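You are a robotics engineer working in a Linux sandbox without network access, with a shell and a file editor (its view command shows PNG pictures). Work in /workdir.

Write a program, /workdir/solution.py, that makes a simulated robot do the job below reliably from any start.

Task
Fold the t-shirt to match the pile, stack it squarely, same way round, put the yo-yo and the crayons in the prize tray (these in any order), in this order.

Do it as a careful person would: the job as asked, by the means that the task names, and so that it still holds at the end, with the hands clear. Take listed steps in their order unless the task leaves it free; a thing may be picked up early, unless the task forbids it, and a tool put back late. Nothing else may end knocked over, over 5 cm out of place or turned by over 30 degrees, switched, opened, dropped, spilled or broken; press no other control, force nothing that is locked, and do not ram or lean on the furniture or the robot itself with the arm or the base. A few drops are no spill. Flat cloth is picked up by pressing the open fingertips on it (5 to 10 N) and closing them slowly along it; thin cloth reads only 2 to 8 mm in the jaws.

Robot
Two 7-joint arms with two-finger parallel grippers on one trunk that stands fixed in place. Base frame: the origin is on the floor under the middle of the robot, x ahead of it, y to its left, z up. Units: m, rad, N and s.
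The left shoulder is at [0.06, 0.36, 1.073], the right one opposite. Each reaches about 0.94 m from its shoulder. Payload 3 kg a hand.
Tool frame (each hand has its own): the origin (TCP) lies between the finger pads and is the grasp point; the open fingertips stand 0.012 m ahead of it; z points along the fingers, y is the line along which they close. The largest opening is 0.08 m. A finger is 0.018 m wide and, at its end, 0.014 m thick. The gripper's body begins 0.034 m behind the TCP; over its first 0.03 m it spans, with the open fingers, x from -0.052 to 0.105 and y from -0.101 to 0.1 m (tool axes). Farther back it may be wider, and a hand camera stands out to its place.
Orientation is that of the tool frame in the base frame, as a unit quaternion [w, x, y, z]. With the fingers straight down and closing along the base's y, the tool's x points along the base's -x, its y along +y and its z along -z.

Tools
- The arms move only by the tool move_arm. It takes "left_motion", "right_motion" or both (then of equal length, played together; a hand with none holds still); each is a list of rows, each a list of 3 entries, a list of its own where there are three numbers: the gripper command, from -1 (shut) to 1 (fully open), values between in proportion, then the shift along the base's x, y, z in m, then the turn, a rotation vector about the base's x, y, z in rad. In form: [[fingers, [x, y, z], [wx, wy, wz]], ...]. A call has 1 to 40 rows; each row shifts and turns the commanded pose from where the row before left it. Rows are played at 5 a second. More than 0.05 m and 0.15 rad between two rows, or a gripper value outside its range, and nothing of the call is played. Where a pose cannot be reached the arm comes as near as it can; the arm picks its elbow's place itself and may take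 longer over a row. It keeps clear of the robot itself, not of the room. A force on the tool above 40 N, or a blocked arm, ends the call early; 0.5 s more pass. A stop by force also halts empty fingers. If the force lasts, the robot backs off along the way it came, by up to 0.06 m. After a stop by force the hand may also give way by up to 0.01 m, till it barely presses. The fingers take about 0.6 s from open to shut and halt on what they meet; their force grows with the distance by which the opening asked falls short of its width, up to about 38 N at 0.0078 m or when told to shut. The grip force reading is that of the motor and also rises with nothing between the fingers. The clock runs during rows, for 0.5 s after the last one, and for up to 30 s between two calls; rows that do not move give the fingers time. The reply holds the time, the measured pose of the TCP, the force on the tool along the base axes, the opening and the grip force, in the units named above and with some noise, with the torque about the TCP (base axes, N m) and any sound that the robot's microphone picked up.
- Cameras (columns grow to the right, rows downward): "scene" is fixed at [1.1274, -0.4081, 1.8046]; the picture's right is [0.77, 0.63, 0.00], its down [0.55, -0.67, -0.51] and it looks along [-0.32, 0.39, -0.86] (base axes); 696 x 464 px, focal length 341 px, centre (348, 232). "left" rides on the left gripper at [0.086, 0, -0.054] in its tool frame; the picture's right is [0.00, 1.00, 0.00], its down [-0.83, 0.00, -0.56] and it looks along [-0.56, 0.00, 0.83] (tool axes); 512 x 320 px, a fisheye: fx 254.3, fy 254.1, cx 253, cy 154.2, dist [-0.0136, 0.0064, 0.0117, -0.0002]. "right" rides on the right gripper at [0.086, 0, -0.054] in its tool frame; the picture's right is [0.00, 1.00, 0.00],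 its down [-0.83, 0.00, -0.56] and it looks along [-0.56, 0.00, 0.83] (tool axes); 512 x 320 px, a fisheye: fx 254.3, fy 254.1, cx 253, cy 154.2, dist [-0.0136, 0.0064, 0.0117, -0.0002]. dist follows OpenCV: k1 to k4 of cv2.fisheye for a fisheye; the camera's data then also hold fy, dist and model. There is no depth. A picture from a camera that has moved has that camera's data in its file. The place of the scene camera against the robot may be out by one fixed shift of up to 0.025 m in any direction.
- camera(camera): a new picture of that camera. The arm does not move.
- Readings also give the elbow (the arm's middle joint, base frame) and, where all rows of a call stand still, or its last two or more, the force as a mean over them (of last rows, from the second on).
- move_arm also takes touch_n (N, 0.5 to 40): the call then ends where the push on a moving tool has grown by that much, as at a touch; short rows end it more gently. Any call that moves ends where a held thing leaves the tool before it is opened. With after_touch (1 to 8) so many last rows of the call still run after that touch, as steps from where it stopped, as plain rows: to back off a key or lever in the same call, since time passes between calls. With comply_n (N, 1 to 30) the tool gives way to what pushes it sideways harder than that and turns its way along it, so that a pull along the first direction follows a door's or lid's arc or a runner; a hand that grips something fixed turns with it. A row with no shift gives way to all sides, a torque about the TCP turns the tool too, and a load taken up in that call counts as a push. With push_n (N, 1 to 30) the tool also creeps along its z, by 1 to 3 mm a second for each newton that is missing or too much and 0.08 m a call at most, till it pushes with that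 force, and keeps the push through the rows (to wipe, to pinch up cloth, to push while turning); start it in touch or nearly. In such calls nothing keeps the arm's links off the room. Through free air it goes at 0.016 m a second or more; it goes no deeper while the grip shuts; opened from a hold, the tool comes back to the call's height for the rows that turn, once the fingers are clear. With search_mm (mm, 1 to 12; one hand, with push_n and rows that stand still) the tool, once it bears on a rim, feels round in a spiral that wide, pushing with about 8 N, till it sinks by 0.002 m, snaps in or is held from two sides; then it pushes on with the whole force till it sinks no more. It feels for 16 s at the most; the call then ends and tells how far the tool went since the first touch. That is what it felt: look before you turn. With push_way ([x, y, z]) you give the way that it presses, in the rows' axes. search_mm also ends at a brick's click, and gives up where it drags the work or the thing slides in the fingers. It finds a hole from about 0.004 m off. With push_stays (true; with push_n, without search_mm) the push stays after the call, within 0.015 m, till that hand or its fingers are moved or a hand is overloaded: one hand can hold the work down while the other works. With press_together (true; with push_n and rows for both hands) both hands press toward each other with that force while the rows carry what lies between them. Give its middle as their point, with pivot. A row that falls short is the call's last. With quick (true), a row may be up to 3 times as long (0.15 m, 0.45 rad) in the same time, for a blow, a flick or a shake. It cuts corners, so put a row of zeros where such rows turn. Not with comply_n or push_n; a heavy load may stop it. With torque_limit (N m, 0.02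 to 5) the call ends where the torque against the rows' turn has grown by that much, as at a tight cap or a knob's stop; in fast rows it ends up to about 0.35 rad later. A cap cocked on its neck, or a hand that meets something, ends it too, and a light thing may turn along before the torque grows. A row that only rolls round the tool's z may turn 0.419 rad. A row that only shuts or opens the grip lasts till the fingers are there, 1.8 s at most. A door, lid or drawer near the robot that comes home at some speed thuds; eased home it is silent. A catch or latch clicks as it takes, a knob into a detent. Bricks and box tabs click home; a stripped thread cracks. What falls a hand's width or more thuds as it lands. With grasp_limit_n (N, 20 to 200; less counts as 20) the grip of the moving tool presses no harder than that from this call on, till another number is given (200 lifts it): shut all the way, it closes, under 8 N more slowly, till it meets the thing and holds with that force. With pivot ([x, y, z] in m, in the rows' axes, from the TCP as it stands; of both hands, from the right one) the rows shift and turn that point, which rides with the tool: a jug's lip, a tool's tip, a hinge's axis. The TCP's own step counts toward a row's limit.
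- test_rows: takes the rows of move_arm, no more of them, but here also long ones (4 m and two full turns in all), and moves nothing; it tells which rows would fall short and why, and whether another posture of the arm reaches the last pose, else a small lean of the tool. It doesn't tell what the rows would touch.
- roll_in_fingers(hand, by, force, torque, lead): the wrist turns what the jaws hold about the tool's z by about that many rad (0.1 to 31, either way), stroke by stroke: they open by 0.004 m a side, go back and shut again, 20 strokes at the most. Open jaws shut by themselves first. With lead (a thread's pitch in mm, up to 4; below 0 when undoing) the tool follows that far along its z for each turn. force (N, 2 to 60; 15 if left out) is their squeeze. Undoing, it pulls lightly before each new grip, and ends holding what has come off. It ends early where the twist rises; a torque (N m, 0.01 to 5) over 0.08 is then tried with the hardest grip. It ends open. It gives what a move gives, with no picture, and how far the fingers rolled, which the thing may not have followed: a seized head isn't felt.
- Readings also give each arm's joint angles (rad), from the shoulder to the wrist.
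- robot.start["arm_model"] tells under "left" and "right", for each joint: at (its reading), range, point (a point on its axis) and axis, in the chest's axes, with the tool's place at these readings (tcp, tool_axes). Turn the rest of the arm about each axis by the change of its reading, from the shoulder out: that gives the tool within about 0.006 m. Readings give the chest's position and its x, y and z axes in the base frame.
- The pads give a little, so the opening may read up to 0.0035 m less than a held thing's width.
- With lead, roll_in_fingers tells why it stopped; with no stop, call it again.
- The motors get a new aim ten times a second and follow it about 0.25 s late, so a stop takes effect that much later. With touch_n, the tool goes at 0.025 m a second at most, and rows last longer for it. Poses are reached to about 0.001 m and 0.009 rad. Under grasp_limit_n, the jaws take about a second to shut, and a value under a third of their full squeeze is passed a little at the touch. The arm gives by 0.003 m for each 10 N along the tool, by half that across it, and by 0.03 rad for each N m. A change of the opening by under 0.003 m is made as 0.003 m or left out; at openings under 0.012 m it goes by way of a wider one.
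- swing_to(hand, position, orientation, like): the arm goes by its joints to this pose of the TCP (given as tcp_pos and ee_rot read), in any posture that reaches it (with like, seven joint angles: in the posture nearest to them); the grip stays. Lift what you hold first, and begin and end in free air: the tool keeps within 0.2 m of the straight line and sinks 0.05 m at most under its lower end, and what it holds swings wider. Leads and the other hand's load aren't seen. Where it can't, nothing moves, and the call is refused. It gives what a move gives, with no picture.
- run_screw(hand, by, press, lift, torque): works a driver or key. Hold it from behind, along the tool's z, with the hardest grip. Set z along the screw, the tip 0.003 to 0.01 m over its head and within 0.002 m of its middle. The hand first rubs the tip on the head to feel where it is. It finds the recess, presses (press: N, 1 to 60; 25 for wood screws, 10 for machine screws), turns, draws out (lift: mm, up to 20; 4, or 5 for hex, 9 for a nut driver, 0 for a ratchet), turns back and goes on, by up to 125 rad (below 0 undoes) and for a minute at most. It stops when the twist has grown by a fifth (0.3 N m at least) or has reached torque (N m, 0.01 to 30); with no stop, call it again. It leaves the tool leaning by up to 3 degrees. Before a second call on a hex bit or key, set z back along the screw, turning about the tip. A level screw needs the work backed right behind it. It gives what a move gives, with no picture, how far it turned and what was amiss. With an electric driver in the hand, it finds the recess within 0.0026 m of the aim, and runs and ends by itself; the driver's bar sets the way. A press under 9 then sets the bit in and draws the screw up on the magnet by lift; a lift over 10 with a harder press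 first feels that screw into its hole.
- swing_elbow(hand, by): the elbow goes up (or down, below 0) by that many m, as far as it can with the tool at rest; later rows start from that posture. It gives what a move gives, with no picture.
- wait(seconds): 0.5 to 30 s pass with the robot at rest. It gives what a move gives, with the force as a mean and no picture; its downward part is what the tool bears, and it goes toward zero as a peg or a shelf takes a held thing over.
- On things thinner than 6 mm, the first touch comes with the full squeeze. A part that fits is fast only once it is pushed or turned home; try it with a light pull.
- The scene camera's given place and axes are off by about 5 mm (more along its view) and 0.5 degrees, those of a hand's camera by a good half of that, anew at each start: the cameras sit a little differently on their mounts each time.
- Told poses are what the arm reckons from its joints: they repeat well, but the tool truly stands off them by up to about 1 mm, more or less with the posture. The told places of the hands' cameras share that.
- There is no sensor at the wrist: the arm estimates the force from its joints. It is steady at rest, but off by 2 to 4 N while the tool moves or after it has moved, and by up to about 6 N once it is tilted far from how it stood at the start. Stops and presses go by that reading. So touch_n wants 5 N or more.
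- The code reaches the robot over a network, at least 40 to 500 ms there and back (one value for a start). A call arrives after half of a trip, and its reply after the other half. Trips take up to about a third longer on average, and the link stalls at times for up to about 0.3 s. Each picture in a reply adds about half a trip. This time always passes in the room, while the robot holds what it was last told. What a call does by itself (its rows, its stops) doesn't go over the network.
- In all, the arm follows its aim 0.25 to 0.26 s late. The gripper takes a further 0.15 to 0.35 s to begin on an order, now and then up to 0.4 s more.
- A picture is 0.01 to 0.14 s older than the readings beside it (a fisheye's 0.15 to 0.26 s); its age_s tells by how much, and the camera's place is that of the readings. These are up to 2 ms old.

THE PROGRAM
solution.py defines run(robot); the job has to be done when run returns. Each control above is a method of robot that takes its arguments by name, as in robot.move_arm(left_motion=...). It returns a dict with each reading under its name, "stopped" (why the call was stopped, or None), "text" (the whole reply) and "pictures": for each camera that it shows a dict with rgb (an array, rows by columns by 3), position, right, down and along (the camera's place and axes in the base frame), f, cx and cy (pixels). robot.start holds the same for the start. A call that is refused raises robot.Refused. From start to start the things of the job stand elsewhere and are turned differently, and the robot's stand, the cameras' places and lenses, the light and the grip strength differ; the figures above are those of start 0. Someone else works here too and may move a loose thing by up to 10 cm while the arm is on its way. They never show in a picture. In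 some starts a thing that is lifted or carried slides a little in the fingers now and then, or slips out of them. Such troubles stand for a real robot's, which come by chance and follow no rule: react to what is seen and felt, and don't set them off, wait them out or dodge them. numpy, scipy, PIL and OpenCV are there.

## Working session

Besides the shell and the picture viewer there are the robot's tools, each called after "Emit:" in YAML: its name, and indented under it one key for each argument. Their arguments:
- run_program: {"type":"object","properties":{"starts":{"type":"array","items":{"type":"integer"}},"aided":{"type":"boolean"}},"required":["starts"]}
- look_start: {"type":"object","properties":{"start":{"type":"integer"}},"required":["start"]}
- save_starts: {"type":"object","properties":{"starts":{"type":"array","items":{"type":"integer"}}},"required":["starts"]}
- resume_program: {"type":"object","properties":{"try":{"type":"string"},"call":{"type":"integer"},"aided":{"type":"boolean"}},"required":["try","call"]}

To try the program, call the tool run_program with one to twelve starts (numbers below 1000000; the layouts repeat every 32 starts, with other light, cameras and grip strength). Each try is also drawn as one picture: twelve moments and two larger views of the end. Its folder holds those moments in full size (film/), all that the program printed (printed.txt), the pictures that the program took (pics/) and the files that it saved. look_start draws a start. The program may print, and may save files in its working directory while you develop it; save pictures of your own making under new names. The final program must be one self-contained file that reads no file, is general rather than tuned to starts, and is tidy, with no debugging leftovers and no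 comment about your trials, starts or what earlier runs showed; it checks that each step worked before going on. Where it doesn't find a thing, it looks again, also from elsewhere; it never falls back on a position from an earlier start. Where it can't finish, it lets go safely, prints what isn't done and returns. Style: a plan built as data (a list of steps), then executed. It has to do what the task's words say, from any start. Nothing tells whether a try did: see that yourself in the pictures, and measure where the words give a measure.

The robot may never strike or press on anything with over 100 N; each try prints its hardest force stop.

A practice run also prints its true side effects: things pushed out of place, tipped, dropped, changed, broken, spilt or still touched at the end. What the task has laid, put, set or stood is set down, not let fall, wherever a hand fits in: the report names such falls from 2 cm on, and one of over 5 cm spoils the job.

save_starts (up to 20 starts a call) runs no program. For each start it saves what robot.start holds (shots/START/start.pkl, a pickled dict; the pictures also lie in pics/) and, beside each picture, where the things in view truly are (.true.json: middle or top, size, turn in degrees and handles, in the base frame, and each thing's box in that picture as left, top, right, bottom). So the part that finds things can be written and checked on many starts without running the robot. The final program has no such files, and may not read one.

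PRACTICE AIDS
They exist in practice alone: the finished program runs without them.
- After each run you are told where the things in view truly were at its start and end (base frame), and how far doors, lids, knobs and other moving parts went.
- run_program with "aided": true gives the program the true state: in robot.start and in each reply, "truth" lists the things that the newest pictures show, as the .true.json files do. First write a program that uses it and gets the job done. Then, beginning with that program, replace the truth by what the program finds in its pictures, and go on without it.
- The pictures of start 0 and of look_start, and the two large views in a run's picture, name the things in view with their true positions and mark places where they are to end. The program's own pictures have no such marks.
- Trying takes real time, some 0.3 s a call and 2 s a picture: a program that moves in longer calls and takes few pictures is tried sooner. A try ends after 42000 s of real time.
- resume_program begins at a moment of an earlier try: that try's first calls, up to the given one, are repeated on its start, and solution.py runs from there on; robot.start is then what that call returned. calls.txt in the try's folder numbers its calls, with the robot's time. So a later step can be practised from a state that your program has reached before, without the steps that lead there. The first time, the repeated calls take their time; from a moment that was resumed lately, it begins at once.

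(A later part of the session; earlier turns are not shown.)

```bash
cd /workdir; cat src/f_fold.py src/g_stack.py
```

```text
# ---------------------------------------------------------------- spreading and folding the shirt

INSET = 0.018
# Folding a side under, per waypoint: how far inward and how high the hands go, and their share of the way to the fold line.
SLEEVE_TUCK = np.array([[0, 0, 0], [0.015, 0.06, 0.3], [0.08, 0.145, 0.7], [0.19, 0.178, 1],
                        [0.125, 0.138, 1], [0.095, 0.072, 1], [-0.016, 0.022, 1]])
SIDE_TUCK = np.array([[0, 0, 0], [0.015, 0.06, 0.4], [0.06, 0.11, 0.8], [0.13, 0.115, 1], [-0.016, 0.022, 1]])


def shoulder_point(y):
    """The pattern's place just inside the shoulder seam at that distance from the middle line."""
    return np.array([np.interp(abs(y), *np.array([NECK_SIDE, SHOULDER_END]).T[::-1]) - INSET, y])


class Folder(Worker):
    def table_axis(self):
        return Box.around(GRID[self.table.top]).facing(np.pi / 2).angle

    def draw_out(self, shirt):
        """Lifts the heap by a corner and lays it out long. The hand keeps hold; returns it and the way it went."""
        def promise(corner):
            """The shirt's own corners stick out far and are about square; those on the near side are seen best."""
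            spare = min(0, max(reach_to_spare(hand, corner.grip) for hand in SIDE), self.table.room(corner.grip))
            offset = corner.place - shirt.middle
            return length(offset) - 0.1 * offset[0] - 0.15 * abs(corner.sharpness - 0.7) + 10 * spare
        corner = max(shirt.corners, key=promise)
        hand = 'right' if reach_to_spare('right', corner.grip) > min(0.02, reach_to_spare('left', corner.grip)) else 'left'
        hanging = length(SLEEVE - HEM * [1, -1]) - 0.01
        cloth = covering(np.array([[0, 0], [-0.3, 0.1], [-hanging, 0.08], [-hanging, -0.08], [-0.3, -0.1]]))
        holds = [(hand, [0, 0], LEANING_REACH), (hand, [-hanging - 0.035, 0], UPRIGHT_REACH),
                 (OTHER[hand], [0.08 - hanging, 0.08], UPRIGHT_REACH), (OTHER[hand], [0.08 - hanging, -0.08], UPRIGHT_REACH)]
        heading = self.table_axis() + np.pi * (hand == 'right')
        misfit, goal, heading = self.table.best_site(cloth, holds, angles_about(heading, 0.6), shirt.middle)
        log('draw_out', hand, corner.grip, misfit, goal, heading)  #dbg
        twist = wrap(heading - bearing(corner.pointing)) + np.pi / 2
        route, = lay_routes([corner.grip], [goal], [descent(hanging, hanging)], way(heading), wrap(twist))
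        paths = self.plan_paths([{hand: Grip(turned(corner.pointing, np.pi / 2), route[:-1])}])
        self.pinch(paths, 0.045)
        self.lift_and_lay(paths)
        return hand, way(heading)

    def plan_spread(self, places, closings, near, sleeve_hand):
        """Plans to lay the shirt out between a sleeve's tip and the opposite corner of the hem."""
        span, hanging, trail = places['left'] - places['right'], 0.37, SIDE[sleeve_hand]
        ends = {hand: np.array([0, side * (length(span) - 0.01) / 2]) for hand, side in SIDE.items()}
        cloth = covering(trail * np.array([[-0.02, 0.28], [-0.02, -0.28], [0.35, -0.1], [0.33, 0.03], [0.2, 0.22]]))
        holds = [(hand, end + [trail * back, 0], reach) for hand, end in ends.items()
                 for back, reach in ((0, LEANING_REACH), (hanging + 0.035, RAISED_REACH))]
        misfit, origin, angle = self.table.best_site(cloth, holds, angles_about(self.table_axis() - np.pi / 2, 0.6), near)
        log('spread', length(span), misfit, origin, angle)  #dbg
        routes = lay_routes([places[hand] for hand in SIDE], origin + turned(list(ends.values()), angle), [descent(hanging, hanging)] * 2, -trail * way(angle))
        return {hand: Grip(closings[hand], route) for hand, route in zip(SIDE, routes)}

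    def open_out(self, shirt):
        """Takes a corner and then the one that hangs lowest from it, and lays the shirt out between the two."""
        first, direction = self.draw_out(shirt)
        second, held = OTHER[first], self.arms.pose(first)[:2]
        shirt = self.shirt_in(self.look(held - 0.42 * direction, 0.45, second))
        if not shirt:
            raise Trouble('the shirt is not in sight')
        corner = max(shirt.corners, key=lambda c: length(c.place - held) + 0.15 * c.sharpness)
        closings = dict.fromkeys(SIDE, turned(corner.pointing, np.pi / 2))
        self.lay(self.plan_spread({first: held, second: corner.grip}, closings, shirt.middle, first))

    def lay_site(self, hands, points, near, ignore=()):
        """Where to lay the shirt that the hands hold by two points of one side, the first at the shoulder.

        They have to reach its other side as well, and both have to reach its waist."""
        side, half = np.sign(points[0][1]), self.half_width
        cloth = covering(PATTERN[::9])
        cloth[:, 1] = side * np.minimum(side * cloth[:, 1], np.interp(cloth[:, 0], (HEM[0], 0), (HEM[1], half)))
        holds = []
        for hand, point, waist_reach in zip(hands, points, (NEAR_HAND_REACH, FAR_HAND_REACH)):
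            holds += [(hand, point, UPRIGHT_REACH), (hand, [point[0], -side * half], LEANING_REACH),
                      (hand, [point[0], -side * (SLEEVE[1] + 0.035)], RAISED_REACH), (hand, [WAIST, SIDE[hand] * 0.08], waist_reach)]
        angles = angles_about(self.table_axis() + np.pi * (hands[0] == 'right'), 0.9)
        strip = np.clip(PATTERN[::9], [-1, -half], [1, half])
        return self.table.best_site(cloth, holds, angles, near, ignore, self.berth and (self.berth, strip))

    def lay(self, grips):
        paths = self.plan_paths([grips])
        middle_line = np.mean([grip.route[len(LIFT):, :2] for grip in grips.values()], 0)
        self.pinch(paths)
        self.lift_and_lay(paths, taut=True)
        self.let_go(paths, 0.02 * unit(middle_line[-1] - middle_line[0]))
        self.table.things['shirt'].centre = middle_line.mean(0)

    def plan_flat(self, shirt, side):
        """Plans to take a shoulder and the hem's corner below it and lay the shirt flat, face up."""
        points = np.array([shoulder_point(side * (self.half_width + 0.01)), (HEM + [0.015, -0.015]) * [1, side]])
        cloth = GRID[shirt.blob]
        away = length(cloth - shirt.place((HEM + [-0.03, 0.03]) * [1, side]))
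        if away.min() > 0.14 or shirt.flatness(points[0], 0.045) < 0.5:
            return None
        places = np.array([shirt.inside(shirt.spot(points[0])), cloth[away < away.min() + 0.032].mean(0)])
        doubt = away.min() - 0.1 * shirt.flatness(SLEEVE * [1, side], 0.1)
        if not shirt.face_up:
            points, side = points * [1, -1], -side
        points[1] = points[0] + unit(points[1] - points[0]) * length(places[1] - places[0])
        above_middle = np.abs(points[:, 1]) - PINCH_GAP / 2
        descents = [descent(above + SLEEVE[1], above + edge[1]) for above, edge in zip(above_middle, (SLEEVE, HEM))]
        plans = []
        for hands in (('left', 'right'), ('right', 'left')):
            awkward = sum(10 * max(0, -reach_to_spare(hand, place)) for hand, place in zip(hands, places))
            awkward += 10 * max(0, SIDE[hands[0]] * (places[1] - places[0])[1] - 0.05)
            if awkward < 0.5:
                misfit, neck, angle = self.lay_site(hands, points, shirt.middle)
                direction = turned([0, side], angle)
                routes = lay_routes(places, neck + turned(points, angle) - direction * PINCH_GAP / 2, descents, direction)
                grips = {hand: Grip(way(shirt.angle + np.pi / 2), route) for hand, route in zip(hands, routes)}
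                plans.append((misfit + awkward + doubt, grips))
                log('plan_lay', hands, misfit, neck, wrap(angle), direction)  #dbg
        return min(plans, key=lambda plan: plan[0], default=None)

    def plan_diagonal(self, shirt, side):
        """Plans to lay the shirt out between a sleeve's tip and the opposite corner of the hem."""
        corners = [shirt.corner_at(SLEEVE * [1, side], 0.07), shirt.corner_at(HEM * [1, -side], 0.06)]
        if not all(corners):
            return None
        sleeve_hand = 'left' if corners[0].place[1] > corners[1].place[1] else 'right'
        corners = dict(zip((sleeve_hand, OTHER[sleeve_hand]), corners))
        spare = min(reach_to_spare(hand, corner.grip) for hand, corner in corners.items())
        return -spare, self.plan_spread({hand: c.grip for hand, c in corners.items()},
                                        {hand: turned(c.pointing, np.pi / 2) for hand, c in corners.items()}, shirt.middle, sleeve_hand)

    def fold_line(self, side):
        """The two ends of a side's fold in the pattern. It runs in a little, so that the hem ends up hidden."""
        return np.array([shoulder_point(side * self.half_width), [HEM[0] + INSET, side * (self.half_width - X.taper)]])

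    def lies_flat(self, shirt):
        ends = np.array([self.fold_line(side) for side in (1, -1)])
        spare = max(min(reach_to_spare(hand, shirt.place(ends[:, 0])).min(), reach_to_spare(OTHER[hand], shirt.place(ends[:, 1])).min())
                    for hand in SIDE)
        log('   flat?', shirt.face_up, spare, shirt.flatness(HEM * [1, 0], 0.11), shirt.flatness(0 * HEM, 0.1), [shirt.flatness(SLEEVE * [1, side], 0.1) for side in (1, -1)])  #dbg
        return (shirt.recognised and shirt.face_up and spare > 0 and shirt.flatness(HEM * [1, 0], 0.11) > 0.75
                and shirt.flatness(np.zeros(2), 0.1) > 0.7)

    def lay_by(self, planner, shirt):
        """Lays the shirt out anew, from the side that suits best. Returns whether there was one."""
        plans = [plan for side in (1, -1) if (plan := planner(shirt, side)) and plan[0] < 0.8]
        if plans:
            log('DO', planner.__name__)  #dbg
            self.lay(min(plans, key=lambda plan: plan[0])[1])
        return bool(plans)

    def lay_flat(self):
        half_done, self.shirt = self.shirt, None
        if half_done:
            self.lay_by(self.plan_flat, half_done)
        for _ in range(7):
            shirt = self.see_shirt()
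            if self.lies_flat(shirt):
                self.shirt = shirt
                return
            if not (shirt.recognised and (self.lay_by(self.plan_flat, shirt) or self.lay_by(self.plan_diagonal, shirt))):
                self.open_out(shirt)
        raise Trouble('the shirt does not lie flat')

    def fold_under(self, shirt, side):
        """Lifts one side by its fold line till the rest of it hangs, and lays it back so that this trails underneath."""
        line, outward = self.fold_line(side), turned([0, side], shirt.angle)
        outline = turned(shirt.outline - shirt.neck, -shirt.angle)
        hem = outline[outline[:, 0] < HEM[0] + 0.04]
        gathered = np.clip(HEM[1] - (side * hem[:, 1]).max(), 0, 0.03)
        at_hem = hem[length(hem - [HEM[0] - 0.02, line[1, 1] - side * gathered / 2]).argmin()] + [INSET, 0]
        places = [shirt.inside(shirt.spot(line[0])), shirt.inside(shirt.place(at_hem))]
        line[:, 0] = turned(places - shirt.neck, -shirt.angle)[:, 0]
        sleeve_out = (side * outline[:, 1]).max() > HEM[1] + 0.025
        back, up, share = (SLEEVE_TUCK if sleeve_out else SIDE_TUCK).T
        grips = []
        for place, goal, end in zip(places, shirt.place(line) - 0.012 * outward, (1, -1)):
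            taut = 0.01 * end * np.minimum(up / 0.07, 1) * share
            track = place + np.outer(share, goal - place) - np.outer(back, outward) + np.outer(taut, way(shirt.angle))
            grips.append(Grip(outward, np.c_[track, np.maximum(up, PINCH_HEIGHT), 0 * up]))
        log('fold_under', side, sleeve_out, gathered, turned(places - shirt.neck, -shirt.angle).ravel())  #dbg
        paths = self.plan_paths([dict(zip(SIDE, grips)), dict(zip(SIDE, grips[::-1]))])
        self.pinch(paths)
        top = up.argmax() + 1
        for part in (slice(1, top), slice(top, None)):
            self.arms.move({hand: path[part] for hand, path in paths.items()}, speed=0.16, ease=3)
            self.check_held(paths)
            part.start == 1 and snap(self)  #dbg
        self.let_go(paths, 0.02 * outward)

    def see_strip(self, angle):
        """Looks at the shirt with its sides folded in. Returns its outline in the axes of its box."""
        shirt = self.shirt = self.see_shirt(height=0.45)
        box = Box.around(shirt.outline).facing(angle)
        x, y = box.local(shirt.outline).T
        sides = [(np.abs(x + 0.02) < 0.17) & (y * side > 0) for side in (1, -1)]
        self.strip = Box.around(shirt.outline, box.angle + np.mean([np.polyfit(x[edge], y[edge], 1)[0] for edge in sides]))
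        aside = self.strip.local(shirt.letters.mean(0))[1] if shirt.face_up else 0
        shirt.adopt(self.strip.place([self.strip.size[0] / 2 - 2 * NECK_SIDE[0], aside]), self.strip.angle)
        return self.strip.local(shirt.outline)

    def fold_sides(self):
        """Folds both sides under, first the one whose sleeve is tucked in already."""
        shirt, self.shirt = self.shirt, None
        first = min((1, -1), key=lambda side: shirt.flatness(SLEEVE * [1, side], 0.1))
        self.fold_under(shirt, first)
        shirt = self.see_shirt((shirt.neck, shirt.angle), 0.45)
        if not shirt.recognised:
            raise Trouble('the shirt has lost its shape')
        self.fold_under(shirt, -first)
        x, y = self.see_strip(shirt.angle).T
        edges = np.abs(y[np.abs(x + 0.02) < 0.18])
        log('   strip', self.strip, 'widths', [np.ptp(np.r_[0, y[np.abs(x - k) < 0.01]]).round(3) for k in (-0.2, -0.1, 0, 0.1, 0.18)], 'print', self.strip.local(self.shirt.neck), edges.min().round(3), edges.max().round(3))  #dbg
        if (not self.shirt.face_up or abs(self.strip.local(self.shirt.neck)[1]) > 0.018 or self.strip.size[0] < -HEM[0] - 0.01
                or np.abs(edges - self.half_width).max() > 0.024):
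            raise Trouble('the sides are not folded evenly')


# ---------------------------------------------------------------- the pile

# The waist is pinched well inside its edges and through every layer, or the hanging flaps would swing open.
WAIST_INSET, WAIST_GAP, ALL_LAYERS = 0.04, 0.055, 0.0051
HALF_HANGING = NECK_SIDE[0] - WAIST - WAIST_GAP / 2 + 0.01
FOLD_HOLD = np.array([-0.097, 0.06])
GYRATION = 0.088
FOLDED_THICKNESS = 0.035
BARE_TILTS, COVERED_TILTS = (0, -0.15, -0.3), (0.5, 0.4)


class Stacker(Folder):
    def cloth_on_pile(self, height):
        """The outline and the print of what lies at that height where the pile is."""
        last = self.table.things['pile']
        for distance, region in ((0.4, 0.045), (0.45, 0.015), (0.55, 0.15)):
            picture = self.look(last.centre, distance)
            view = picture.from_above(self.table.z + height)
            draw(self, picture, None, along_edges(last.corners(), 0.008), height, last.centre, (180, 144))  #dbg
            clear_of_strip = self.strip.outside(GRID) > 0 if self.strip else True
            for blob in things_in(view, 'cloth', (last.outside(GRID) < region + 0.03) & clear_of_strip)[:1]:
                if 0.8 < blob.sum() * CELL ** 2 / last.size.prod() < 1.3:
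                    return outline_of(blob), lettering(blob, view)
        raise Trouble('the pile is not as it should be')

    def see_pile(self):
        """Looks at the pile from above. The angle of its box is the way from the print to the collar."""
        outline, letters = self.cloth_on_pile(0.75 * self.table.pile_height)
        pile, last = Box.around(outline), self.table.things['pile']
        if self.home and np.abs(pile.facing(last.angle).size - self.home.size).max() > 0.025:
            raise Trouble('the pile has lost its shape')
        self.table.things['pile'] = pile.facing(last.angle if self.home or not len(letters) else bearing(pile.centre - letters.mean(0)))
        log('pile', self.table.things['pile'])  #dbg
        return self.table.things['pile']

    def measure_pile(self):
        table = self.table
        near_corner = max(table.things['pile'].corners(0.05), key=lambda corner: max(reach_to_spare(hand, corner) for hand in SIDE))
        table.pile_height = self.feel_height(near_corner, table.z + 0.06) - table.z
        self.home = self.see_pile()
        self.half_width = self.home.size[1] / 2 + X.half
        self.berth = next(self.berths(), None)
        log('berth', self.berth)  #dbg

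    def berths(self):
        """Where the pile could stand for both hands to lay the shirt on it, the best first. One push gets it there."""
        pile, found, ignore = self.table.things['pile'], [], ['pile'] if self.strip else ['pile', *TOYS]
        shifts = 0.02 * np.array(list(product(range(-25, 26), repeat=2)))
        skews, centres = wrap(bearing(shifts) - pile.angle, np.pi / 2), pile.centre + shifts
        for turn in angles_about(0, 0.75):
            outline = centres[:, None] + turned(along_edges(pile.corners(), 0.05) - pile.centre, turn)
            room = self.table.room(outline, ignore)
            fits = (np.minimum(room, self.strip.outside(outline) - 0.005) if self.strip else room).min(1) > 0.01
            fits &= (np.maximum(np.abs(skews), np.abs(skews - turn)) < 0.45) & (abs(turn) <= 3 * length(shifts))
            fits |= ~shifts.any(1) & (turn == 0)
            costs = length(shifts) + 0.1 * abs(turn) + 0.1 * shifts.any(1)
            for hand, side in SIDE.items():
                laid, raised = (centres + turned(FOLD_HOLD * [1, side] + [back, 0], pile.angle + turn) for back in (0, HALF_HANGING + 0.035))
                spare = np.minimum(reach_to_spare(hand, laid, STACKING_REACH), reach_to_spare(hand, raised, RAISED_REACH))
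                costs += 4 * np.maximum(0.04 - spare, 0) + 2 * np.maximum(-reach_to_spare(hand, laid, (0.3, 1)), 0)
                fits &= spare > 0
            found += [(costs[i], Box(centres[i], pile.size, pile.angle + turn)) for i in np.flatnonzero(fits)]
        for _, berth in sorted(found, key=lambda item: item[0]):
            if np.array_equal(berth.centre, pile.centre):
                yield pile
            elif self.plan_push(pile, berth, BARE_TILTS, ignore) and self.plan_push(berth, pile, COVERED_TILTS, ignore):
                yield berth

    def plan_push(self, pile, goal, tilts, ignore=('pile',)):
        """A hand and its poses for pushing the pile by its lowest shirt. A tilt keeps the hand off what lies on top."""
        shift, turn = goal.centre - pile.centre, wrap(goal.angle - pile.angle)
        face = pile.facing(bearing(shift) - turn / 2)
        skew = wrap(bearing(shift) - turn / 2 - face.angle)
        aside = np.clip(-face.size[0] / 2 * np.tan(skew) - GYRATION ** 2 * turn / length(shift), -0.045, 0.045)

        def pose(hand, tilt, share, off=0.0, up=0.0):
            angle = face.angle + share * turn
            place = pile.centre + share * shift + turned([-face.size[0] / 2 - 0.009 - FINGERTIP * np.sin(tilt) - off, aside], angle)
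            middle = middle_yaw(hand, pile.centre + shift / 2)
            yaw = middle + wrap(face.angle + np.pi * (tilt > 0) - middle) + share * turn
            return np.r_[place, self.table.z + 0.004 + fingertip_drop(tilt) + up, yaw, tilt * way(angle)]
        stations = [(0, 0.025, 0.08), (0, 0.025), *zip(np.linspace(0, 1, 5)), (1, 0.025), (1, 0.025, 0.08)]
        for tilt, hand in product(tilts, sorted(SIDE, key=lambda hand: -SIDE[hand] * pile.centre[1])):
            path = np.array([pose(hand, tilt, *station) for station in stations])
            if not (overstretch(hand, path[:, :3], path[:, 4:]).max() > 0.01 or np.abs(path[:, 3] - middle_yaw(hand, path)).max() > YAW_PLAY
                    or any(self.table.clash(station, WIDE_OPEN, ignore) for station in path)):
                return hand, path
        return None

    def push_pile(self, goal, tilts):
        hand, path = self.plan_push(self.table.things['pile'], goal, tilts) or (None, None)
        if not hand or self.arms.shortfall({hand: path}) > 0.004:
            raise Trouble('the pile is out of reach')
        log('push', hand, path[2], path[-3])  #dbg
        self.arms.gap[hand] = WIDE_OPEN
        self.arms.travel({**ASIDE, hand: path[0]}, self.table.z + 0.16)
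        stuck = self.arms.move({hand: path[1:-2]}, speed=0.025, touch_n=18)
        self.arms.move({hand: self.arms.pose(hand) + path[-2:] - path[-3]}, speed=0.1)
        if stuck:
            raise Trouble('the pile does not slide')
        self.table.things['pile'] = goal

    def plan_stacking(self, pile):
        """Plans to pinch both sides of the strip halfway between collar and hem, and to lay it on the pile."""
        x, y = self.strip.local(self.shirt.outline).T
        waist = (x.max() + np.median(x[(x < 0) & (np.abs(y) < 0.07)])) / 2 - 0.002
        edges = [np.median(y[(np.abs(x - waist) < 0.02) & (y * side > 0)]) - side * X.inset for side in SIDE.values()]
        hold = np.array([FOLD_HOLD[0], np.ptp(edges) / 2 + 0.004])
        routes = lay_routes(self.strip.place([[waist, edge] for edge in edges]), pile.place([hold, hold * [1, -1]]),
                            [descent(HALF_HANGING, HALF_HANGING)] * 2, -way(pile.angle),
                            base=self.table.pile_height + 0.006, lift=STRAIGHT_LIFT)
        return self.plan_paths([{hand: Grip(way(self.strip.angle), route) for hand, route in zip(SIDE, routes)}], 1.4)

    def fetch_pile(self):
        for berth in islice(self.berths(), 0, 60, 10):
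            try:
                self.plan_stacking(berth)
            except Trouble:
                continue
            log('berth', berth)  #dbg
            if berth is not self.table.things['pile']:
                self.push_pile(berth, BARE_TILTS)
            self.plan_stacking(self.see_pile())
            return
        raise Trouble('there is no room for the pile where both hands reach')

    def stack(self):
        """Lifts the strip by its waist, so that it folds in half, and lays it on the pile."""
        pile, angle = self.table.things['pile'], self.strip.angle
        self.see_strip(angle)
        paths = self.plan_stacking(pile)
        self.shirt = self.strip = None
        self.pinch(paths, X.gap)
        for _ in range(2):
            if thin := [hand for hand in SIDE if self.arms.width(hand) < ALL_LAYERS]:
                self.arms.jaws(thin, X.gap)
                for hand in thin:
                    paths[hand][:, :2] += 0.003 * unit((paths[hand] - paths[OTHER[hand]])[:, :2])
                self.pinch(paths, X.gap)
        self.lift_and_lay(paths, speed=X.speed)
        self.let_go(paths, -0.02 * way(pile.angle))
        self.on_pile, self.table.pile_topping = Box(np.zeros(2), pile.size, 0), FOLDED_THICKNESS

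    def see_stacked(self):
        """The stacked shirt's outline, its print and the box round its body, in the pile's axes."""
        pile = self.table.things['pile']
        outline, letters = map(pile.local, self.cloth_on_pile(self.table.pile_height + FOLDED_THICKNESS / 2))
        x, y = (outline - outline.mean(0)).T
        sides = [(np.abs(x) < 0.07) & (y * side > 0) for side in (1, -1)]
        return outline, letters, Box.around(outline, np.mean([np.polyfit(x[edge], y[edge], 1)[0] for edge in sides]))

    def check_stack(self):
        pile = self.table.things['pile']
        outline, letters, self.on_pile = self.see_stacked()
        x, y = self.on_pile.local(outline).T
        sticking_out = max(np.max(y * side) - np.median(side * y[(np.abs(x) < 0.08) & (y * side > 0)]) for side in (1, -1))
        off_edges = np.abs(np.abs([outline.min(0), outline.max(0)]) - pile.size / 2).max()
        off_middle = abs(self.on_pile.local(letters.mean(0))[1]) if len(letters) else np.inf
        log('final', pile.size, outline.min(0), outline.max(0), 'size', self.on_pile.size, 'out/edge/mid/turn', np.array([sticking_out, off_edges, off_middle, self.on_pile.angle]), 'widths', np.array([np.ptp(y[np.abs(x - k) < 0.008]) for k in (-0.08, 0, 0.07)])); snap(self)  #dbg
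        if X.redo and max(sticking_out / 0.015, off_edges / 0.023, off_middle / 0.02, np.abs(self.on_pile.size - pile.size).max() / 0.027) > X.redo.pop(0):
            raise Trouble('the shirt does not lie neatly')

    def unstack(self):
        """Takes the shirt off the pile by its shoulders and lays it out on the table."""
        pile, points = self.table.things['pile'], np.array([shoulder_point(side * 0.085) for side in SIDE.values()])
        _, neck, angle = self.lay_site(('right', 'left'), self.fold_line(-1), pile.centre)
        hanging, self.table.pile_topping = points[0, 0] - HEM[0], 0
        routes = lay_routes(pile.place(self.on_pile.place(points + [self.on_pile.size[0] / 2 - 0.02, 0])), neck + turned(points, angle),
                            [descent(hanging, hanging)] * 2, way(angle))
        for route in routes:
            route[0, 2] += self.table.pile_height + 0.006
        paths = self.plan_paths([{hand: Grip(way(pile.angle), route) for hand, route in zip(SIDE, routes)}])
        self.pinch(paths)
        self.on_pile, self.table.things['shirt'].centre = None, neck + WAIST * way(angle)
        self.lift_and_lay(paths)
        self.let_go(paths, 0.02 * way(angle))
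        self.see_strip(angle)

    def find_pile_again(self):
        """Updates the pile's place: by the shirt on it, if that hides it."""
        if not self.on_pile:
            return self.see_pile()
        last, seen = self.table.things['pile'], self.see_stacked()[2]
        angle = last.angle + seen.angle - self.on_pile.angle
        self.table.things['pile'] = Box(last.place(seen.centre) - turned(self.on_pile.centre, angle), last.size, angle)
        log('final', self.table.things['pile'].centre - self.home.centre, angle - self.home.angle, 'size', seen.size); snap(self)  #dbg
        return self.table.things['pile']

    def return_pile(self):
        pile = self.table.things['pile']
        for allowed in (0.015, 0.03, 0.04):
            if length(pile.centre - self.home.centre) < allowed:
                return
            self.push_pile(self.home, COVERED_TILTS)
            pile = self.find_pile_again()
        raise Trouble('the pile is not back in its place')
```

```bash
cd /workdir; cat src/h_toys.py src/i_plan.py dev/e11.py dev/fake.py dev/t_fake.py dev/res.py dev/ed.py dev/build.py
```

```text
# ---------------------------------------------------------------- the toys

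TOY_FORCE = 20
TRAY_FLOOR = 0.004
CARRY_HEIGHT = 0.042
LIFTED = np.array([0, 0, CARRY_HEIGHT, 0, 0, 0])


class Job(Stacker):
    def locate(self, name, picture):
        """Updates a thing's place from a picture that shows the whole of it."""
        view = picture.from_above(self.table.z + 0.7 * HEIGHT[name])
        found = [blob for blob in things_in(view, name, self.table.from_edge > -0.02)[:1] if wholly_seen(blob, view)]
        if found:
            self.table.things[name] = Box.around(GRID[found[0]])
            log('   found', name, self.table.things[name]); draw(self, picture, None, along_edges(self.table.things[name].corners(), 0.008), 0.7 * HEIGHT[name], self.table.things[name].centre, (150, 120))  #dbg
        return bool(found)

    def find(self, name):
        last, extent = self.table.things[name].centre, Box.around(GRID[self.table.top]).facing(0)
        sweep = [(extent.place(extent.size * share), 0.55) for share in product((0.1, -0.2), (0.25, 0, -0.25))]
        for target, height in [(last, 0.32), (last + [0.05, 0], 0.55), *sweep]:
            if self.locate(name, self.look(target, height)):
                if length(self.table.things[name].centre - target) > 0.04 or height > 0.4:
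                    self.locate(name, self.look(self.table.things[name].centre, 0.32))
                return self.table.things[name]
        raise Trouble(f'the {name} is not in sight')

    def grasps(self, name, hand):
        """For each tilt of the hand, the best way to take the toy across its width: (cost, tilt, pose)."""
        toy, found = self.table.things[name], []
        closings = way(np.arange(0, np.pi, np.pi / 12) if name == 'yo-yo' else np.array([toy.angle + np.pi / 2]))
        yaws = np.concatenate([yaws_for(hand, toy.centre, closing) for closing in closings])
        position = at_height(toy.centre, self.table.z + 0.018)
        for tilt in np.arange(-0.8, 0.45, 0.1):
            poses = [np.r_[position, yaw, tilt * way(yaw)] for yaw in yaws if not overstretch(hand, position, tilt * way(yaw))]
            costs = [10 * self.table.clash(pose, WIDE_OPEN, [name]) + 0.004 * abs(pose[3] - middle_yaw(hand, pose)) for pose in poses]
            if poses:
                found.append((min(costs) + 0.03 * abs(tilt), tilt, poses[np.argmin(costs)]))
        return found

    def plan_carry(self, name, places, misfit, floor):
        """The best (cost, hand, pose to take, pose to put) for moving a toy to one of the places, keeping it level.

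        misfit(places, rim) rates the places, given the outline of the toy and the fingers about its middle."""
        toy, plans = self.table.things[name], []
        for hand in SIDE:
            for (cost, tilt, take), twist in product(self.grasps(name, hand), np.arange(-2.4, 2.5, 0.15)):
                yaw = middle_yaw(hand, places.mean(0)) + twist
                put = np.r_[0, 0, take[2] + floor, yaw, tilt * way(yaw)]
                rim = way(np.arange(8) * np.pi / 4) * toy.size[1] / 2 if name == 'yo-yo' else along_edges(toy.corners(), 0.02) - toy.centre
                fingers = Box(np.zeros(2), np.array([0.022, toy.size[1] + 0.04]), yaw).corners()
                costs = cost + misfit(places, np.vstack([turned(rim, yaw - take[3]), fingers])) + 0.002 * abs(yaw - take[3])
                costs += 10 * (overstretch(hand, at_height(places, put[2]), put[4:]) > 0)
                costs += 10 * (np.abs(yaw - middle_yaw(hand, places)) > YAW_PLAY)
                best = np.argsort(costs)[:25]
                if costs[best[0]] < min([1] + [plan[0] for plan in plans]):
                    costs = costs[best] + 10 * self.table.clash(put, toy.size[1] + 0.008, [name], at_height(places[best], 0))
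                    plans.append((costs.min(), hand, take, np.r_[places[best[costs.argmin()]], put[2:]]))
        return min(plans, key=lambda plan: plan[0], default=None)

    def way_between(self, name, hand, take, put):
        """Poses low over the table from one place to another, by way of a point that keeps hand and toy off other things."""
        vias = np.vstack([(take + put)[:2] / 2, GRID[::16, ::16][self.table.from_edge[::16, ::16] > 0.03]])
        costs, poses = 0.01 * (length(vias - take[:2]) + length(vias - put[:2])), []
        for share in np.linspace(0, 1, 13):
            pose = take + share * (put - take) + LIFTED
            shifts = at_height((vias - vias[0]) * (1 - abs(2 * share - 1)), 0)
            places = pose[:3] + shifts
            costs += self.table.clash(pose, WIDE_OPEN, [name], shifts - [0, 0, 0.01]) + 3 * overstretch(hand, places, pose[4:])
            for cloth in ['pile'] if self.on_pile else ['pile', 'shirt']:
                costs += np.maximum(0.055 - self.table.things[cloth].outside(places[:, :2]), 0)
            poses.append(pose + np.pad(shifts, ((0, 0), (0, 3))))
        return np.array(poses)[:, costs.argmin()]

    def carry(self, name, hand, take, put):
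        arms, toy = self.arms, self.table.things[name]
        log('carry', name, hand, take, put)  #dbg
        arms.gap[hand] = WIDE_OPEN
        arms.travel({**ASIDE, hand: shifted(hand, take, -0.06 * tool_axes(take)[:, 2])}, self.table.z + 0.14)
        arms.move({hand: take}, speed=0.02, touch_n=10)
        view = arms.picture(hand).from_above(take[2])
        between = view['seen'] & (length(GRID - take[:2]) < 0.02)
        log('   between', between.sum(), view['table'][between].sum())  #dbg
        if length((arms.pose(hand) - take)[:3]) > 0.006 or (view['table'] & between).sum() > 0.6 * between.sum():
            raise Trouble(f'the {name} is not between the fingers')
        arms.jaws([hand], 0, grasp_limit_n=TOY_FORCE)
        if abs(arms.width(hand) - toy.size[1]) > 0.015:
            raise Trouble(f'the {name} is not in the jaws')
        arms.move({hand: self.way_between(name, hand, take, put)}, speed=0.15, ease=2)
        arms.move({hand: put - [0, 0, 0.001, 0, 0, 0]}, speed=0.012, touch_n=7)
        if arms.pose(hand)[2] > put[2] + 0.012:
            arms.move({hand: self.way_between(name, hand, put, take)}, speed=0.15, ease=2)
            raise Trouble(f'something is in the way of the {name}')
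        arms.jaws([hand], arms.width(hand) + 0.01)
        arms.move({hand: shifted(hand, arms.pose(hand), [0, 0, 0.06])}, speed=0.1)
        self.table.things[name] = Box(put[:2], toy.size, toy.angle + put[3] - take[3])

    def put_in_tray(self, name):
        """Where no hand reaches both the toy and the tray, the toy is passed on by way of the table."""
        others = [self.table.things[other] for other in TOYS if other != name]
        for _ in range(4):
            tray, toy = self.find('tray'), self.find(name)
            if tray.outside(toy.centre) < -0.02:
                return
            first = all(tray.outside(other.centre) > 0 for other in others)

            def in_tray(spots, rim):
                outline = spots[:, None] + rim
                margins = [tray.size[i] / 2 - 0.005 - np.abs(tray.local(outline)[..., i]).max(1) for i in (0, 1)]
                margins = np.array(margins + [other.outside(outline).min(1) for other in others])
                hogging = np.maximum(0.032 - np.abs(tray.local(spots)[:, 0]), 0) * first
                return (10 * np.maximum(0.003 - margins, 0) + np.maximum(0.011 - margins, 0)).sum(0) + 2 * hogging

            def on_table(spots, rim):
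                spare = np.min([reach_to_spare(hand, spots, UPRIGHT_REACH) for hand in SIDE], 0)
                return 3 * np.maximum(0.13 - self.table.room(spots, [name]), 0) + 3 * np.maximum(0.03 - spare, 0) + 0.02 * length(spots - tray.centre)
            plan = self.plan_carry(name, GRID[::2, ::2][tray.outside(GRID[::2, ::2]) < -0.02], in_tray, TRAY_FLOOR)
            nearest = max(SIDE, key=lambda hand: reach_to_spare(hand, tray.centre))
            if (not plan or plan[0] > 0.06) and reach_to_spare(nearest, toy.centre, UPRIGHT_REACH) < 0:
                plan = self.plan_carry(name, GRID[::8, ::8][self.table.from_edge[::8, ::8] > 0.1], on_table, 0)
            log('plan', plan)  #dbg
            if not plan:
                raise Trouble(f'the {name} is out of reach')
            self.carry(name, *plan[1:])
        raise Trouble(f'the {name} is not in the tray')

    def back_off(self):
        """Sets down what the hands hold and takes them away."""
        arms = self.arms
        for hand in SIDE:
            if not arms.gap[hand] and arms.width(hand) > 0.025:
                arms.touch_down(hand, arms.pose(hand)[2] - self.table.z - 0.015)
        holding = [hand for hand in SIDE if not arms.gap[hand] and arms.pose(hand)[2] > self.table.z + 0.1]
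        if holding:
            arms.move({hand: shifted(hand, arms.pose(hand), [0, 0, self.table.z + 0.09 - arms.pose(hand)[2]]) for hand in holding}, speed=0.12)
        if shut := [hand for hand in SIDE if not arms.gap[hand]]:
            self.let_go(shut)

    def clear_work_area(self):
        """Moves aside any toy that lies where the shirt is to be spread."""
        _, neck, angle = self.lay_site(('right', 'left'), self.fold_line(-1), self.table.things['pile'].centre, TOYS)
        area, heap = Box.around(neck + turned(PATTERN, angle), angle), self.table.things['shirt']
        places = GRID[::8, ::8][self.table.from_edge[::8, ::8] > 0.05]
        places = places[np.min([box.outside(places) for box in (heap, self.berth or heap)], 0) > 0.085]
        for name in TOYS:
            toy = self.table.things[name]
            if area.outside(toy.corners()).min() < 0.04:
                toy = self.find(name)

                def misfit(spots, rim):
                    outline = spots[:, None] + rim
                    return (np.maximum(0.11 - area.outside(outline).min(1), 0) + 0.03 * length(spots - toy.centre)
                            + 3 * np.maximum(0.035 - self.table.room(outline, [name]).min(1), 0))
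                plan = self.plan_carry(name, places, misfit, 0)
                log('park', name, area, plan)  #dbg
                if plan:
                    self.carry(name, *plan[1:])

    def withdraw(self):
        self.arms.travel(ASIDE, self.table.z + 0.2 if self.table else LOOKOUT['left'][2])


# ---------------------------------------------------------------- the plan

@dataclass
class Step:
    """After a failure, mend runs and the plan goes on from so many steps back. When the tries are used up, the job
    goes on if the step is not vital; otherwise only the steps that tidy up are still taken."""
    aim: str
    action: Callable
    tries: int = 3
    back: int = 0
    mend: Callable = None
    vital: bool = True
    tidies: bool = False


PLAN = [
    Step('find the things on the table', Job.survey, tries=2),
    Step('feel the height of the table', Job.feel_table),
    Step('measure the pile', Job.measure_pile),
    Step('move the toys out of the way', Job.clear_work_area, tries=5, vital=False),
    Step('lay the shirt flat', Job.lay_flat, tries=4),
    Step('fold its sides under', Job.fold_sides, tries=4, back=1),
    Step('slide the pile to where both hands reach it', Job.fetch_pile, mend=Job.see_pile),
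    Step('fold the shirt in half onto the pile', Job.stack, back=3),
    Step('see that it lies neatly', Job.check_stack, tries=4, back=4, mend=Job.unstack, vital=False),
    Step('slide the pile back', Job.return_pile, mend=Job.find_pile_again, vital=False, tidies=True),
    *(Step(f'put the {toy} in the tray', partial(Job.put_in_tray, name=toy), tries=6, vital=False) for toy in TOYS),
    Step('take the hands away', Job.withdraw, tidies=True),
]


def attempt(job, action):
    """Returns whether the action worked. If not, the hands have let go."""
    try:
        action(job)
        return True
    except (Trouble, job.arms.robot.Refused) as trouble:
        print('Trouble:', trouble)
        log('trouble', trouble)  #dbg
        with suppress(Trouble, job.arms.robot.Refused):
            job.back_off()
        return False


def run(robot):
    job, failures, undone = Job(robot), Counter(), []
    setup(job)  #dbg
    index, given_up = 0, False
    while index < len(PLAN):
        step = PLAN[index]
        log('STEP', step.aim)  #dbg
        if given_up and not step.tidies:
            undone.append(step.aim)
        elif not attempt(job, step.action):
            failures[index] += 1
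            if failures[index] < step.tries:
                if not step.mend or attempt(job, step.mend) or not job.on_pile:
                    index -= step.back
                continue
            undone.append(step.aim)
            given_up = given_up or step.vital
        index += 1
    print('Not done: ' + '; '.join(undone) if undone else 'All done.')


class X: half, taper, inset, gap, speed, redo = -0.002, 0.003, 0.04, 0.055, 0.14, []
STARTS = {24: (-.005, .003, .036, .055, .14), 32: (-.005, .012, .042, .055, .22), 9: (-.005, .003, .042, .065, .14), 19: (-.005, .012, .036, .065, .22),
          25: (0, .003, .042, .055, .22), 56: (0, .015, .042, .055, .14), 22: (0, .003, .036, .065, .22), 50: (0, .015, .036, .055, .14),
          30: (-.009, .003, .042, .055, .14), 17: (-.009, .003, .036, .055, .22), 20: (-.002, .008, .04, .06, .14), 49: (-.002, .008, .04, .06, .14)}
def setup(job):
    st = int(os.getcwd().split('start')[-1])
    X.half, X.taper, X.inset, X.gap, X.speed = STARTS.get(st, STARTS[49]); X.redo = []
"""kinematic stand-in with painted pictures and a geometric cloth, to catch coding errors and check planning on all stands"""
import numpy as np,pickle,cv2
from scipy.spatial.transform import Rotation as R
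import lib
from lib import *
from truths import truth
COL={'table':(130,175,135),'cloth':(205,115,45),'yo-yo':(200,35,35),'crayons':(30,90,190),'tray':(110,50,170),'white':(225,225,225)}
MAT=np.stack(np.meshgrid(np.arange(-.47,.01,.003),np.arange(-.27,.27,.003)),-1).reshape(-1,2)
MAT=MAT[[cv2.pointPolygonTest(np.float32(PATTERN),p.tolist(),False)>0 for p in MAT]]
PRINT=(np.abs(MAT-PRINT_MIDDLE)<[.035,.06]).all(1)
class Fake:
    class Refused(Exception): pass
    def __init__(s,start):
        s.start=pickle.load(open(f'/workdir/shots/{start}/start.pkl','rb')); s.d=dict(s.start); T=truth(start); rng=np.random.default_rng(start)
        P=lambda k:np.array(T[k].get('centre',T[k].get('top'))[:2]); A=lambda k:np.radians(T[k]['yaw']); F='folded orange t-shirt'; L='pizza box leaflet'; H='orange t-shirt'
        s.zt=T['yo-yo']['foot_top_z'][0]
        pairs=[(P(H),(-.135,.36)),(P('tray'),(.15,-.3))]+([(P(F),(-.16,-.33))] if F in T else [])+([(P(L),(.255,.33))]*3 if L in T else [])
        a,b=(np.array(x) for x in zip(*pairs)); ang=np.angle(((a-a.mean(0))@[1,1j]*np.conj((b-b.mean(0))@[1,1j])).sum())
        s.table=Box(a.mean(0)-turned(b.mean(0),ang),np.array([.7,1.2]),ang)
        s.th={'yo-yo':Box(P('yo-yo'),np.array([.054,.054]),0),'crayons':Box(P('crayons'),np.array([.092,.04]),A('crayons')),'tray':Box(P('tray'),np.array([.17,.12]),A('tray')),
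              'pile':Box(P(F),np.array([.244,.215]),A(F)+np.pi/2) if F in T else Box(s.table.place([-.16,rng.uniform(-.38,-.28)]),np.array([.244,.215]),ang+rng.uniform(-.25,.25))}
        s.leaf=Box(s.table.place([.255,.33]),np.array([.193,.42]),ang)
        while min(s.leaf.outside(s.th[k].corners()).min() for k in TOYS)<.03: s.leaf.centre=s.leaf.centre+.005*way(ang)
        tip=np.array(T[H]['own_corners'][3][:2]); s.xy=P(H)+turned(MAT-[-.2,0],0)*.25; k=length(MAT-SLEEVE)<.15
        s.xy[k]=tip+turned(MAT[k]-SLEEVE,bearing(tip-P(H))-1.45)*.7
        s.state='heap'; s.up=False; s.held={}; s.toy={}; s.top=0; s.events=[]; s.rel={}; s.side=1
    def floor(s,p): return s.zt+.041*(s.th['pile'].outside(p[:2])<0)
    def wait(s,seconds): return s.d
    def move_arm(s,touch_n=None,grasp_limit_n=None,**kw):
        d=s.d=dict(s.d,stopped=None,text=''); assert len({len(v) for v in kw.values()})==1
        for k,rows in kw.items():
            h=k[:-7]; p=np.array(d[h+'_tcp_pos']); r=R.from_quat(np.roll(d[h+'_ee_rot'],-1)); assert 1<=len(rows)<=40
            for g,dp,dr in rows:
                assert np.linalg.norm(dp)<=0.05 and np.linalg.norm(dr)<=0.15,(dp,dr)
                p=p+dp; r=R.from_rotvec(dr)*r
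                if h in s.held: s.top=max(s.top,p[2]-s.zt)
                if touch_n==18:
                    b=s.th['pile']
                    if b.outside((p-dp)[:2])<.0105+.012*length(r.as_matrix()[:2,2]):
                        f=lambda q:p[:2]+turned(q-(p-dp)[:2],dr[2])
                        if b.outside(s.xy.mean(0))<0: s.xy=f(s.xy)
                        b.centre=f(b.centre); b.angle+=dr[2]
                elif touch_n and p[2]<s.floor(p)+0.012: p[2]=s.floor(p)+0.012; d['stopped']='touch'; break
            yaw=bearing(r.as_matrix()[:,1]); w=(g+1)*.04
            if g==-1 and h not in s.held and h not in s.toy and grasp_limit_n:
                n=[n for n in TOYS if length(s.th[n].centre-p[:2])<.02]
                if n: s.toy[h]=(n[0],s.th[n[0]].angle-yaw)
                elif length(s.xy-p[:2]).min()<.01: s.held[h]=(p[:2],yaw)
                else: s.events.append('miss')
            if h in s.toy:
                n,a=s.toy[h]; s.th[n].centre=p[:2]; s.th[n].angle=a+yaw; w=max(w,s.th[n].size[1])
                if g>-1: del s.toy[h]; s.events.append('%s%s%.0f'%(n[0],h[0],1e3*(p[2]-s.zt)))
            if h in s.held:
                w=max(w,.003)
                if s.state=='heap' and s.top>.4 and p[2]<s.zt+.06:
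                    u=unit(np.array(rows[len(rows)//2][1][:2])); m=turned(MAT-SLEEVE,-bearing(SLEEVE-HEM*[1,-1])); m[:,1]=np.clip(m[:,1],-.08,.08)
                    s.xy=p[:2]+turned(m*[.97,1]+[.02,0],bearing(u)); s.state='cone'; s.held[h]=(p[:2],yaw)
                if g>-1: s.rel[h]=(*s.held.pop(h),p[:2],yaw)
            d[h+'_tcp_pos']=p.tolist(); d[h+'_ee_rot']=np.roll(r.as_quat(),1).tolist(); d[h+'_gripper_width']=w
        if s.rel and not s.held: s.released(list(s.rel.values())); s.rel={}; s.top=0
        d['clock']+=0.7+0.2*len(rows)
        return d
    def released(s,G):
        a=np.array([g[0] for g in G]); b=np.array([g[2] for g in G])
        if len(G)==1:
            if s.state=='bundle' and s.top>.2:
                u=unit(s.xy.mean(0)-a[0]); n=turned(u,np.pi/2); s.xy-=2*np.outer((s.xy-a[0])@n,n); s.up=True; s.state='turned'
            s.xy=b[0]+turned(s.xy-a[0],G[0][3]-G[0][1]); s.events.append('one')
        elif s.top<.2 and s.state!='turned':
            n=turned(unit(a[1]-a[0]),np.pi/2); n*=np.sign((s.xy.mean(0)-a[0])@n); e=np.minimum((s.xy-a[0])@n,0); s.xy-=2*np.outer(e,n); s.state={'flat':'side','side':'strip'}.get(s.state,s.state); s.events.append(s.state)
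        else:
            src=s.xy
            if s.state in('cone','diag','flat'):
                a=np.array([MAT[(length(s.xy-q)+(0 if s.state=='cone' else s.under)).argmin()] for q in a]); src=MAT
            m=turned(src-a[0],-bearing(a[1]-a[0])); s.under=m[:,1]*np.sign(m[PRINT,1].mean())<-.01; ang=bearing(b[1]-b[0])
            m[:,1]=(np.abs(m[:,1])-.015)*np.sign(turned(s.last-b[0],-ang)[1]); s.xy=b[0]+turned(m,ang)
            s.state={'cone':'diag','diag':'flat','strip':'turned'}.get(s.state,s.state); s.up=True; s.events.append(s.state)
        bad=[n for n,b in [*s.th.items(),('leaf',s.leaf)] if b.outside(s.xy).min()<-.008 and not(n=='pile' and s.state=='turned')]+['edge']*int(s.table.outside(s.xy).max()>.03)
        if bad: s.events[-1]+='!'+'+'.join(bad)
    def test_rows(s,**kw):
        for rows in kw.values():
            assert len(rows)<=40 and sum(np.linalg.norm(r[1]) for r in rows)<4 and sum(np.linalg.norm(r[2]) for r in rows)<12.5
        assert len({len(v) for v in kw.values()})==1
        T=[np.array(s.d[k[:-7]+'_tcp_pos'])+np.cumsum([r[1] for r in rows],0) for k,rows in kw.items()]; s.last=np.mean([t[-5,:2] for t in T],0)
        return {'text':'every row is in reach'}
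    def camera(s,camera):
        shot=dict(s.start['pictures'][camera])
        if camera=='scene': return {'pictures':{'scene':shot}}
        M=R.from_quat(np.roll(s.d[camera+'_ee_rot'],-1)).as_matrix()
        shot.update(position=s.d[camera+'_tcp_pos']+M@CAMERA_PLACE,right=M[:,1],down=M@unit([-.83,0,-.56]),along=M@unit([-.56,0,.83]))
        pic=Picture(shot); im=np.full((320,512,3),150,np.uint8); px=lambda p:np.int32(np.rint(np.stack(pic.pixels(p),-1)))
        def poly(c,z,k): cv2.fillPoly(im,[px(at_height(along_edges(c,.01),s.zt+z))],COL[k])
        poly(s.table.corners(),0,'table'); poly(s.leaf.corners(),0,'white')
        for n,b in reversed(s.th.items()):
            for z in np.linspace(0,HEIGHT.get(n,.041),4): poly(b.centre+.027*way(np.arange(16)*np.pi/8) if n=='yo-yo' else b.corners(),z,'cloth' if n=='pile' else n)
        b=s.th['pile']; poly(Box(b.place([-.035,0]),np.array([.07,.12]),b.angle).corners(),.041,'white')
        pts=np.c_[s.xy,s.zt+.004+.049*(b.outside(s.xy)<0)]
        for k,sel in (('cloth',slice(None)),('white',PRINT&s.up)):
            m=np.zeros((320,512),np.uint8); q=px(pts[sel]); q=q[(q>=0).all(1)&(q<[512,320]).all(1)]; m[q[:,1],q[:,0]]=1
            im[cv2.morphologyEx(m,cv2.MORPH_CLOSE,np.ones((5,5)))>0]=COL[k]
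        im[255:,110:145]=im[255:,360:395]=225
        return {'pictures':{camera:dict(shot,rgb=im)}}
import sys,os,time,io,contextlib,traceback
sys.path.insert(0,'/workdir/dev')
import lib
from lib import *
from fake import Fake
from multiprocessing import Pool
def one(st):
    os.chdir('/workdir'); r=Fake(st); d='tmp/f_start%d'%st; os.makedirs(d,exist_ok=True); os.chdir(d); t=time.time(); lib.LOG=open('log.txt','w'); out=io.StringIO()
    for f in os.listdir('.'):
        if f!='log.txt': os.remove(f)
    if len(sys.argv)>4: lib.pickle=type('P',(),{'dump':staticmethod(lambda *a:0)})
    try:
        with contextlib.redirect_stdout(out): run(r)
    except Exception: out.write(traceback.format_exc()[-700:])
    ok=[r.th['tray'].outside(r.th[n].centre)<-.02 for n in TOYS]; e=r.th['pile'].local(r.xy)
    return '%d %.0fs sim%.0f %s toys%s off%s %s'%(st,time.time()-t,r.d['clock'],' '.join(r.events),sum(ok),np.round((e.max(0)+e.min(0))/2,3),out.getvalue().strip().replace('\n','|'))
if __name__=='__main__':
    S=sorted(map(int,os.listdir('/workdir/shots'))) if sys.argv[1]=='all' else list(map(int,sys.argv[1:]))
    if sys.argv[1]=='all': sys.argv+=[0]*4
    cv2.setNumThreads(1)
    with Pool(2) as p:
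        for l in p.imap(one,S): print(l,flush=True)
import subprocess,re,sys,glob
# res.py batch scale [starts]: strip and result pictures, with the waist pinch's readings
b,sc=sys.argv[1:3]; fs=[]
for s in sys.argv[3:] or sorted((d.split('start')[1] for d in glob.glob('runs/%s_start*'%b)),key=int):
    d='runs/%s_start%s'%(b,s); last=None; n=[]; out=[]
    for l in open(d+'/log.txt'):
        m=re.search(r' p(\d{3})_',l)
        if m: last=m.group(1)
        if l.startswith(('   strip','final')):
            n.append(last)
            if len(n)<3: out.append(re.sub(r'np.float64|[(),]','',l[l.index('widths') if 'strip' in l else 0:]).strip())
        if len(n)==1 and re.search(' (pinch|lift_and_l) ',l): out.append('/'.join(re.findall(r' w([\d.]+)',l) if 'lift' in l else re.findall(r'([-\d.]+)\] w',l)))
    print(s,*out)
    if n: fs+=[d+'/o%s.png'%k for k in (n+n)[:2]]
subprocess.run(['python3','dev/mont.py','tmp/m.png',sc,'6']+fs)
def sub(f,a,b):
    f='/workdir/'+f; s=open(f).read(); assert a in s,(f,a[:60]); open(f,'w').write(s.replace(a,b))
def between(f,a,b,new):
    f='/workdir/'+f; s=open(f).read(); i=s.index(a); j=s.index(b,i) if b else len(s); open(f,'w').write(s[:i]+new+s[j:])
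import glob,sys,re
# build.py [final] [extra files...]
args=sys.argv[1:]; final='final' in args; extra=[a for a in args if a.endswith('.py')]
src=''.join(open(f).read() for f in sorted(glob.glob('src/*.py'))+extra)
if final:
    src=''.join(l for l in src.splitlines(True) if not l.rstrip().endswith('#dbg'))
open('dev/lib.py' if 'lib' in args else 'solution.py','w').write(src.rstrip()+'\n')
```

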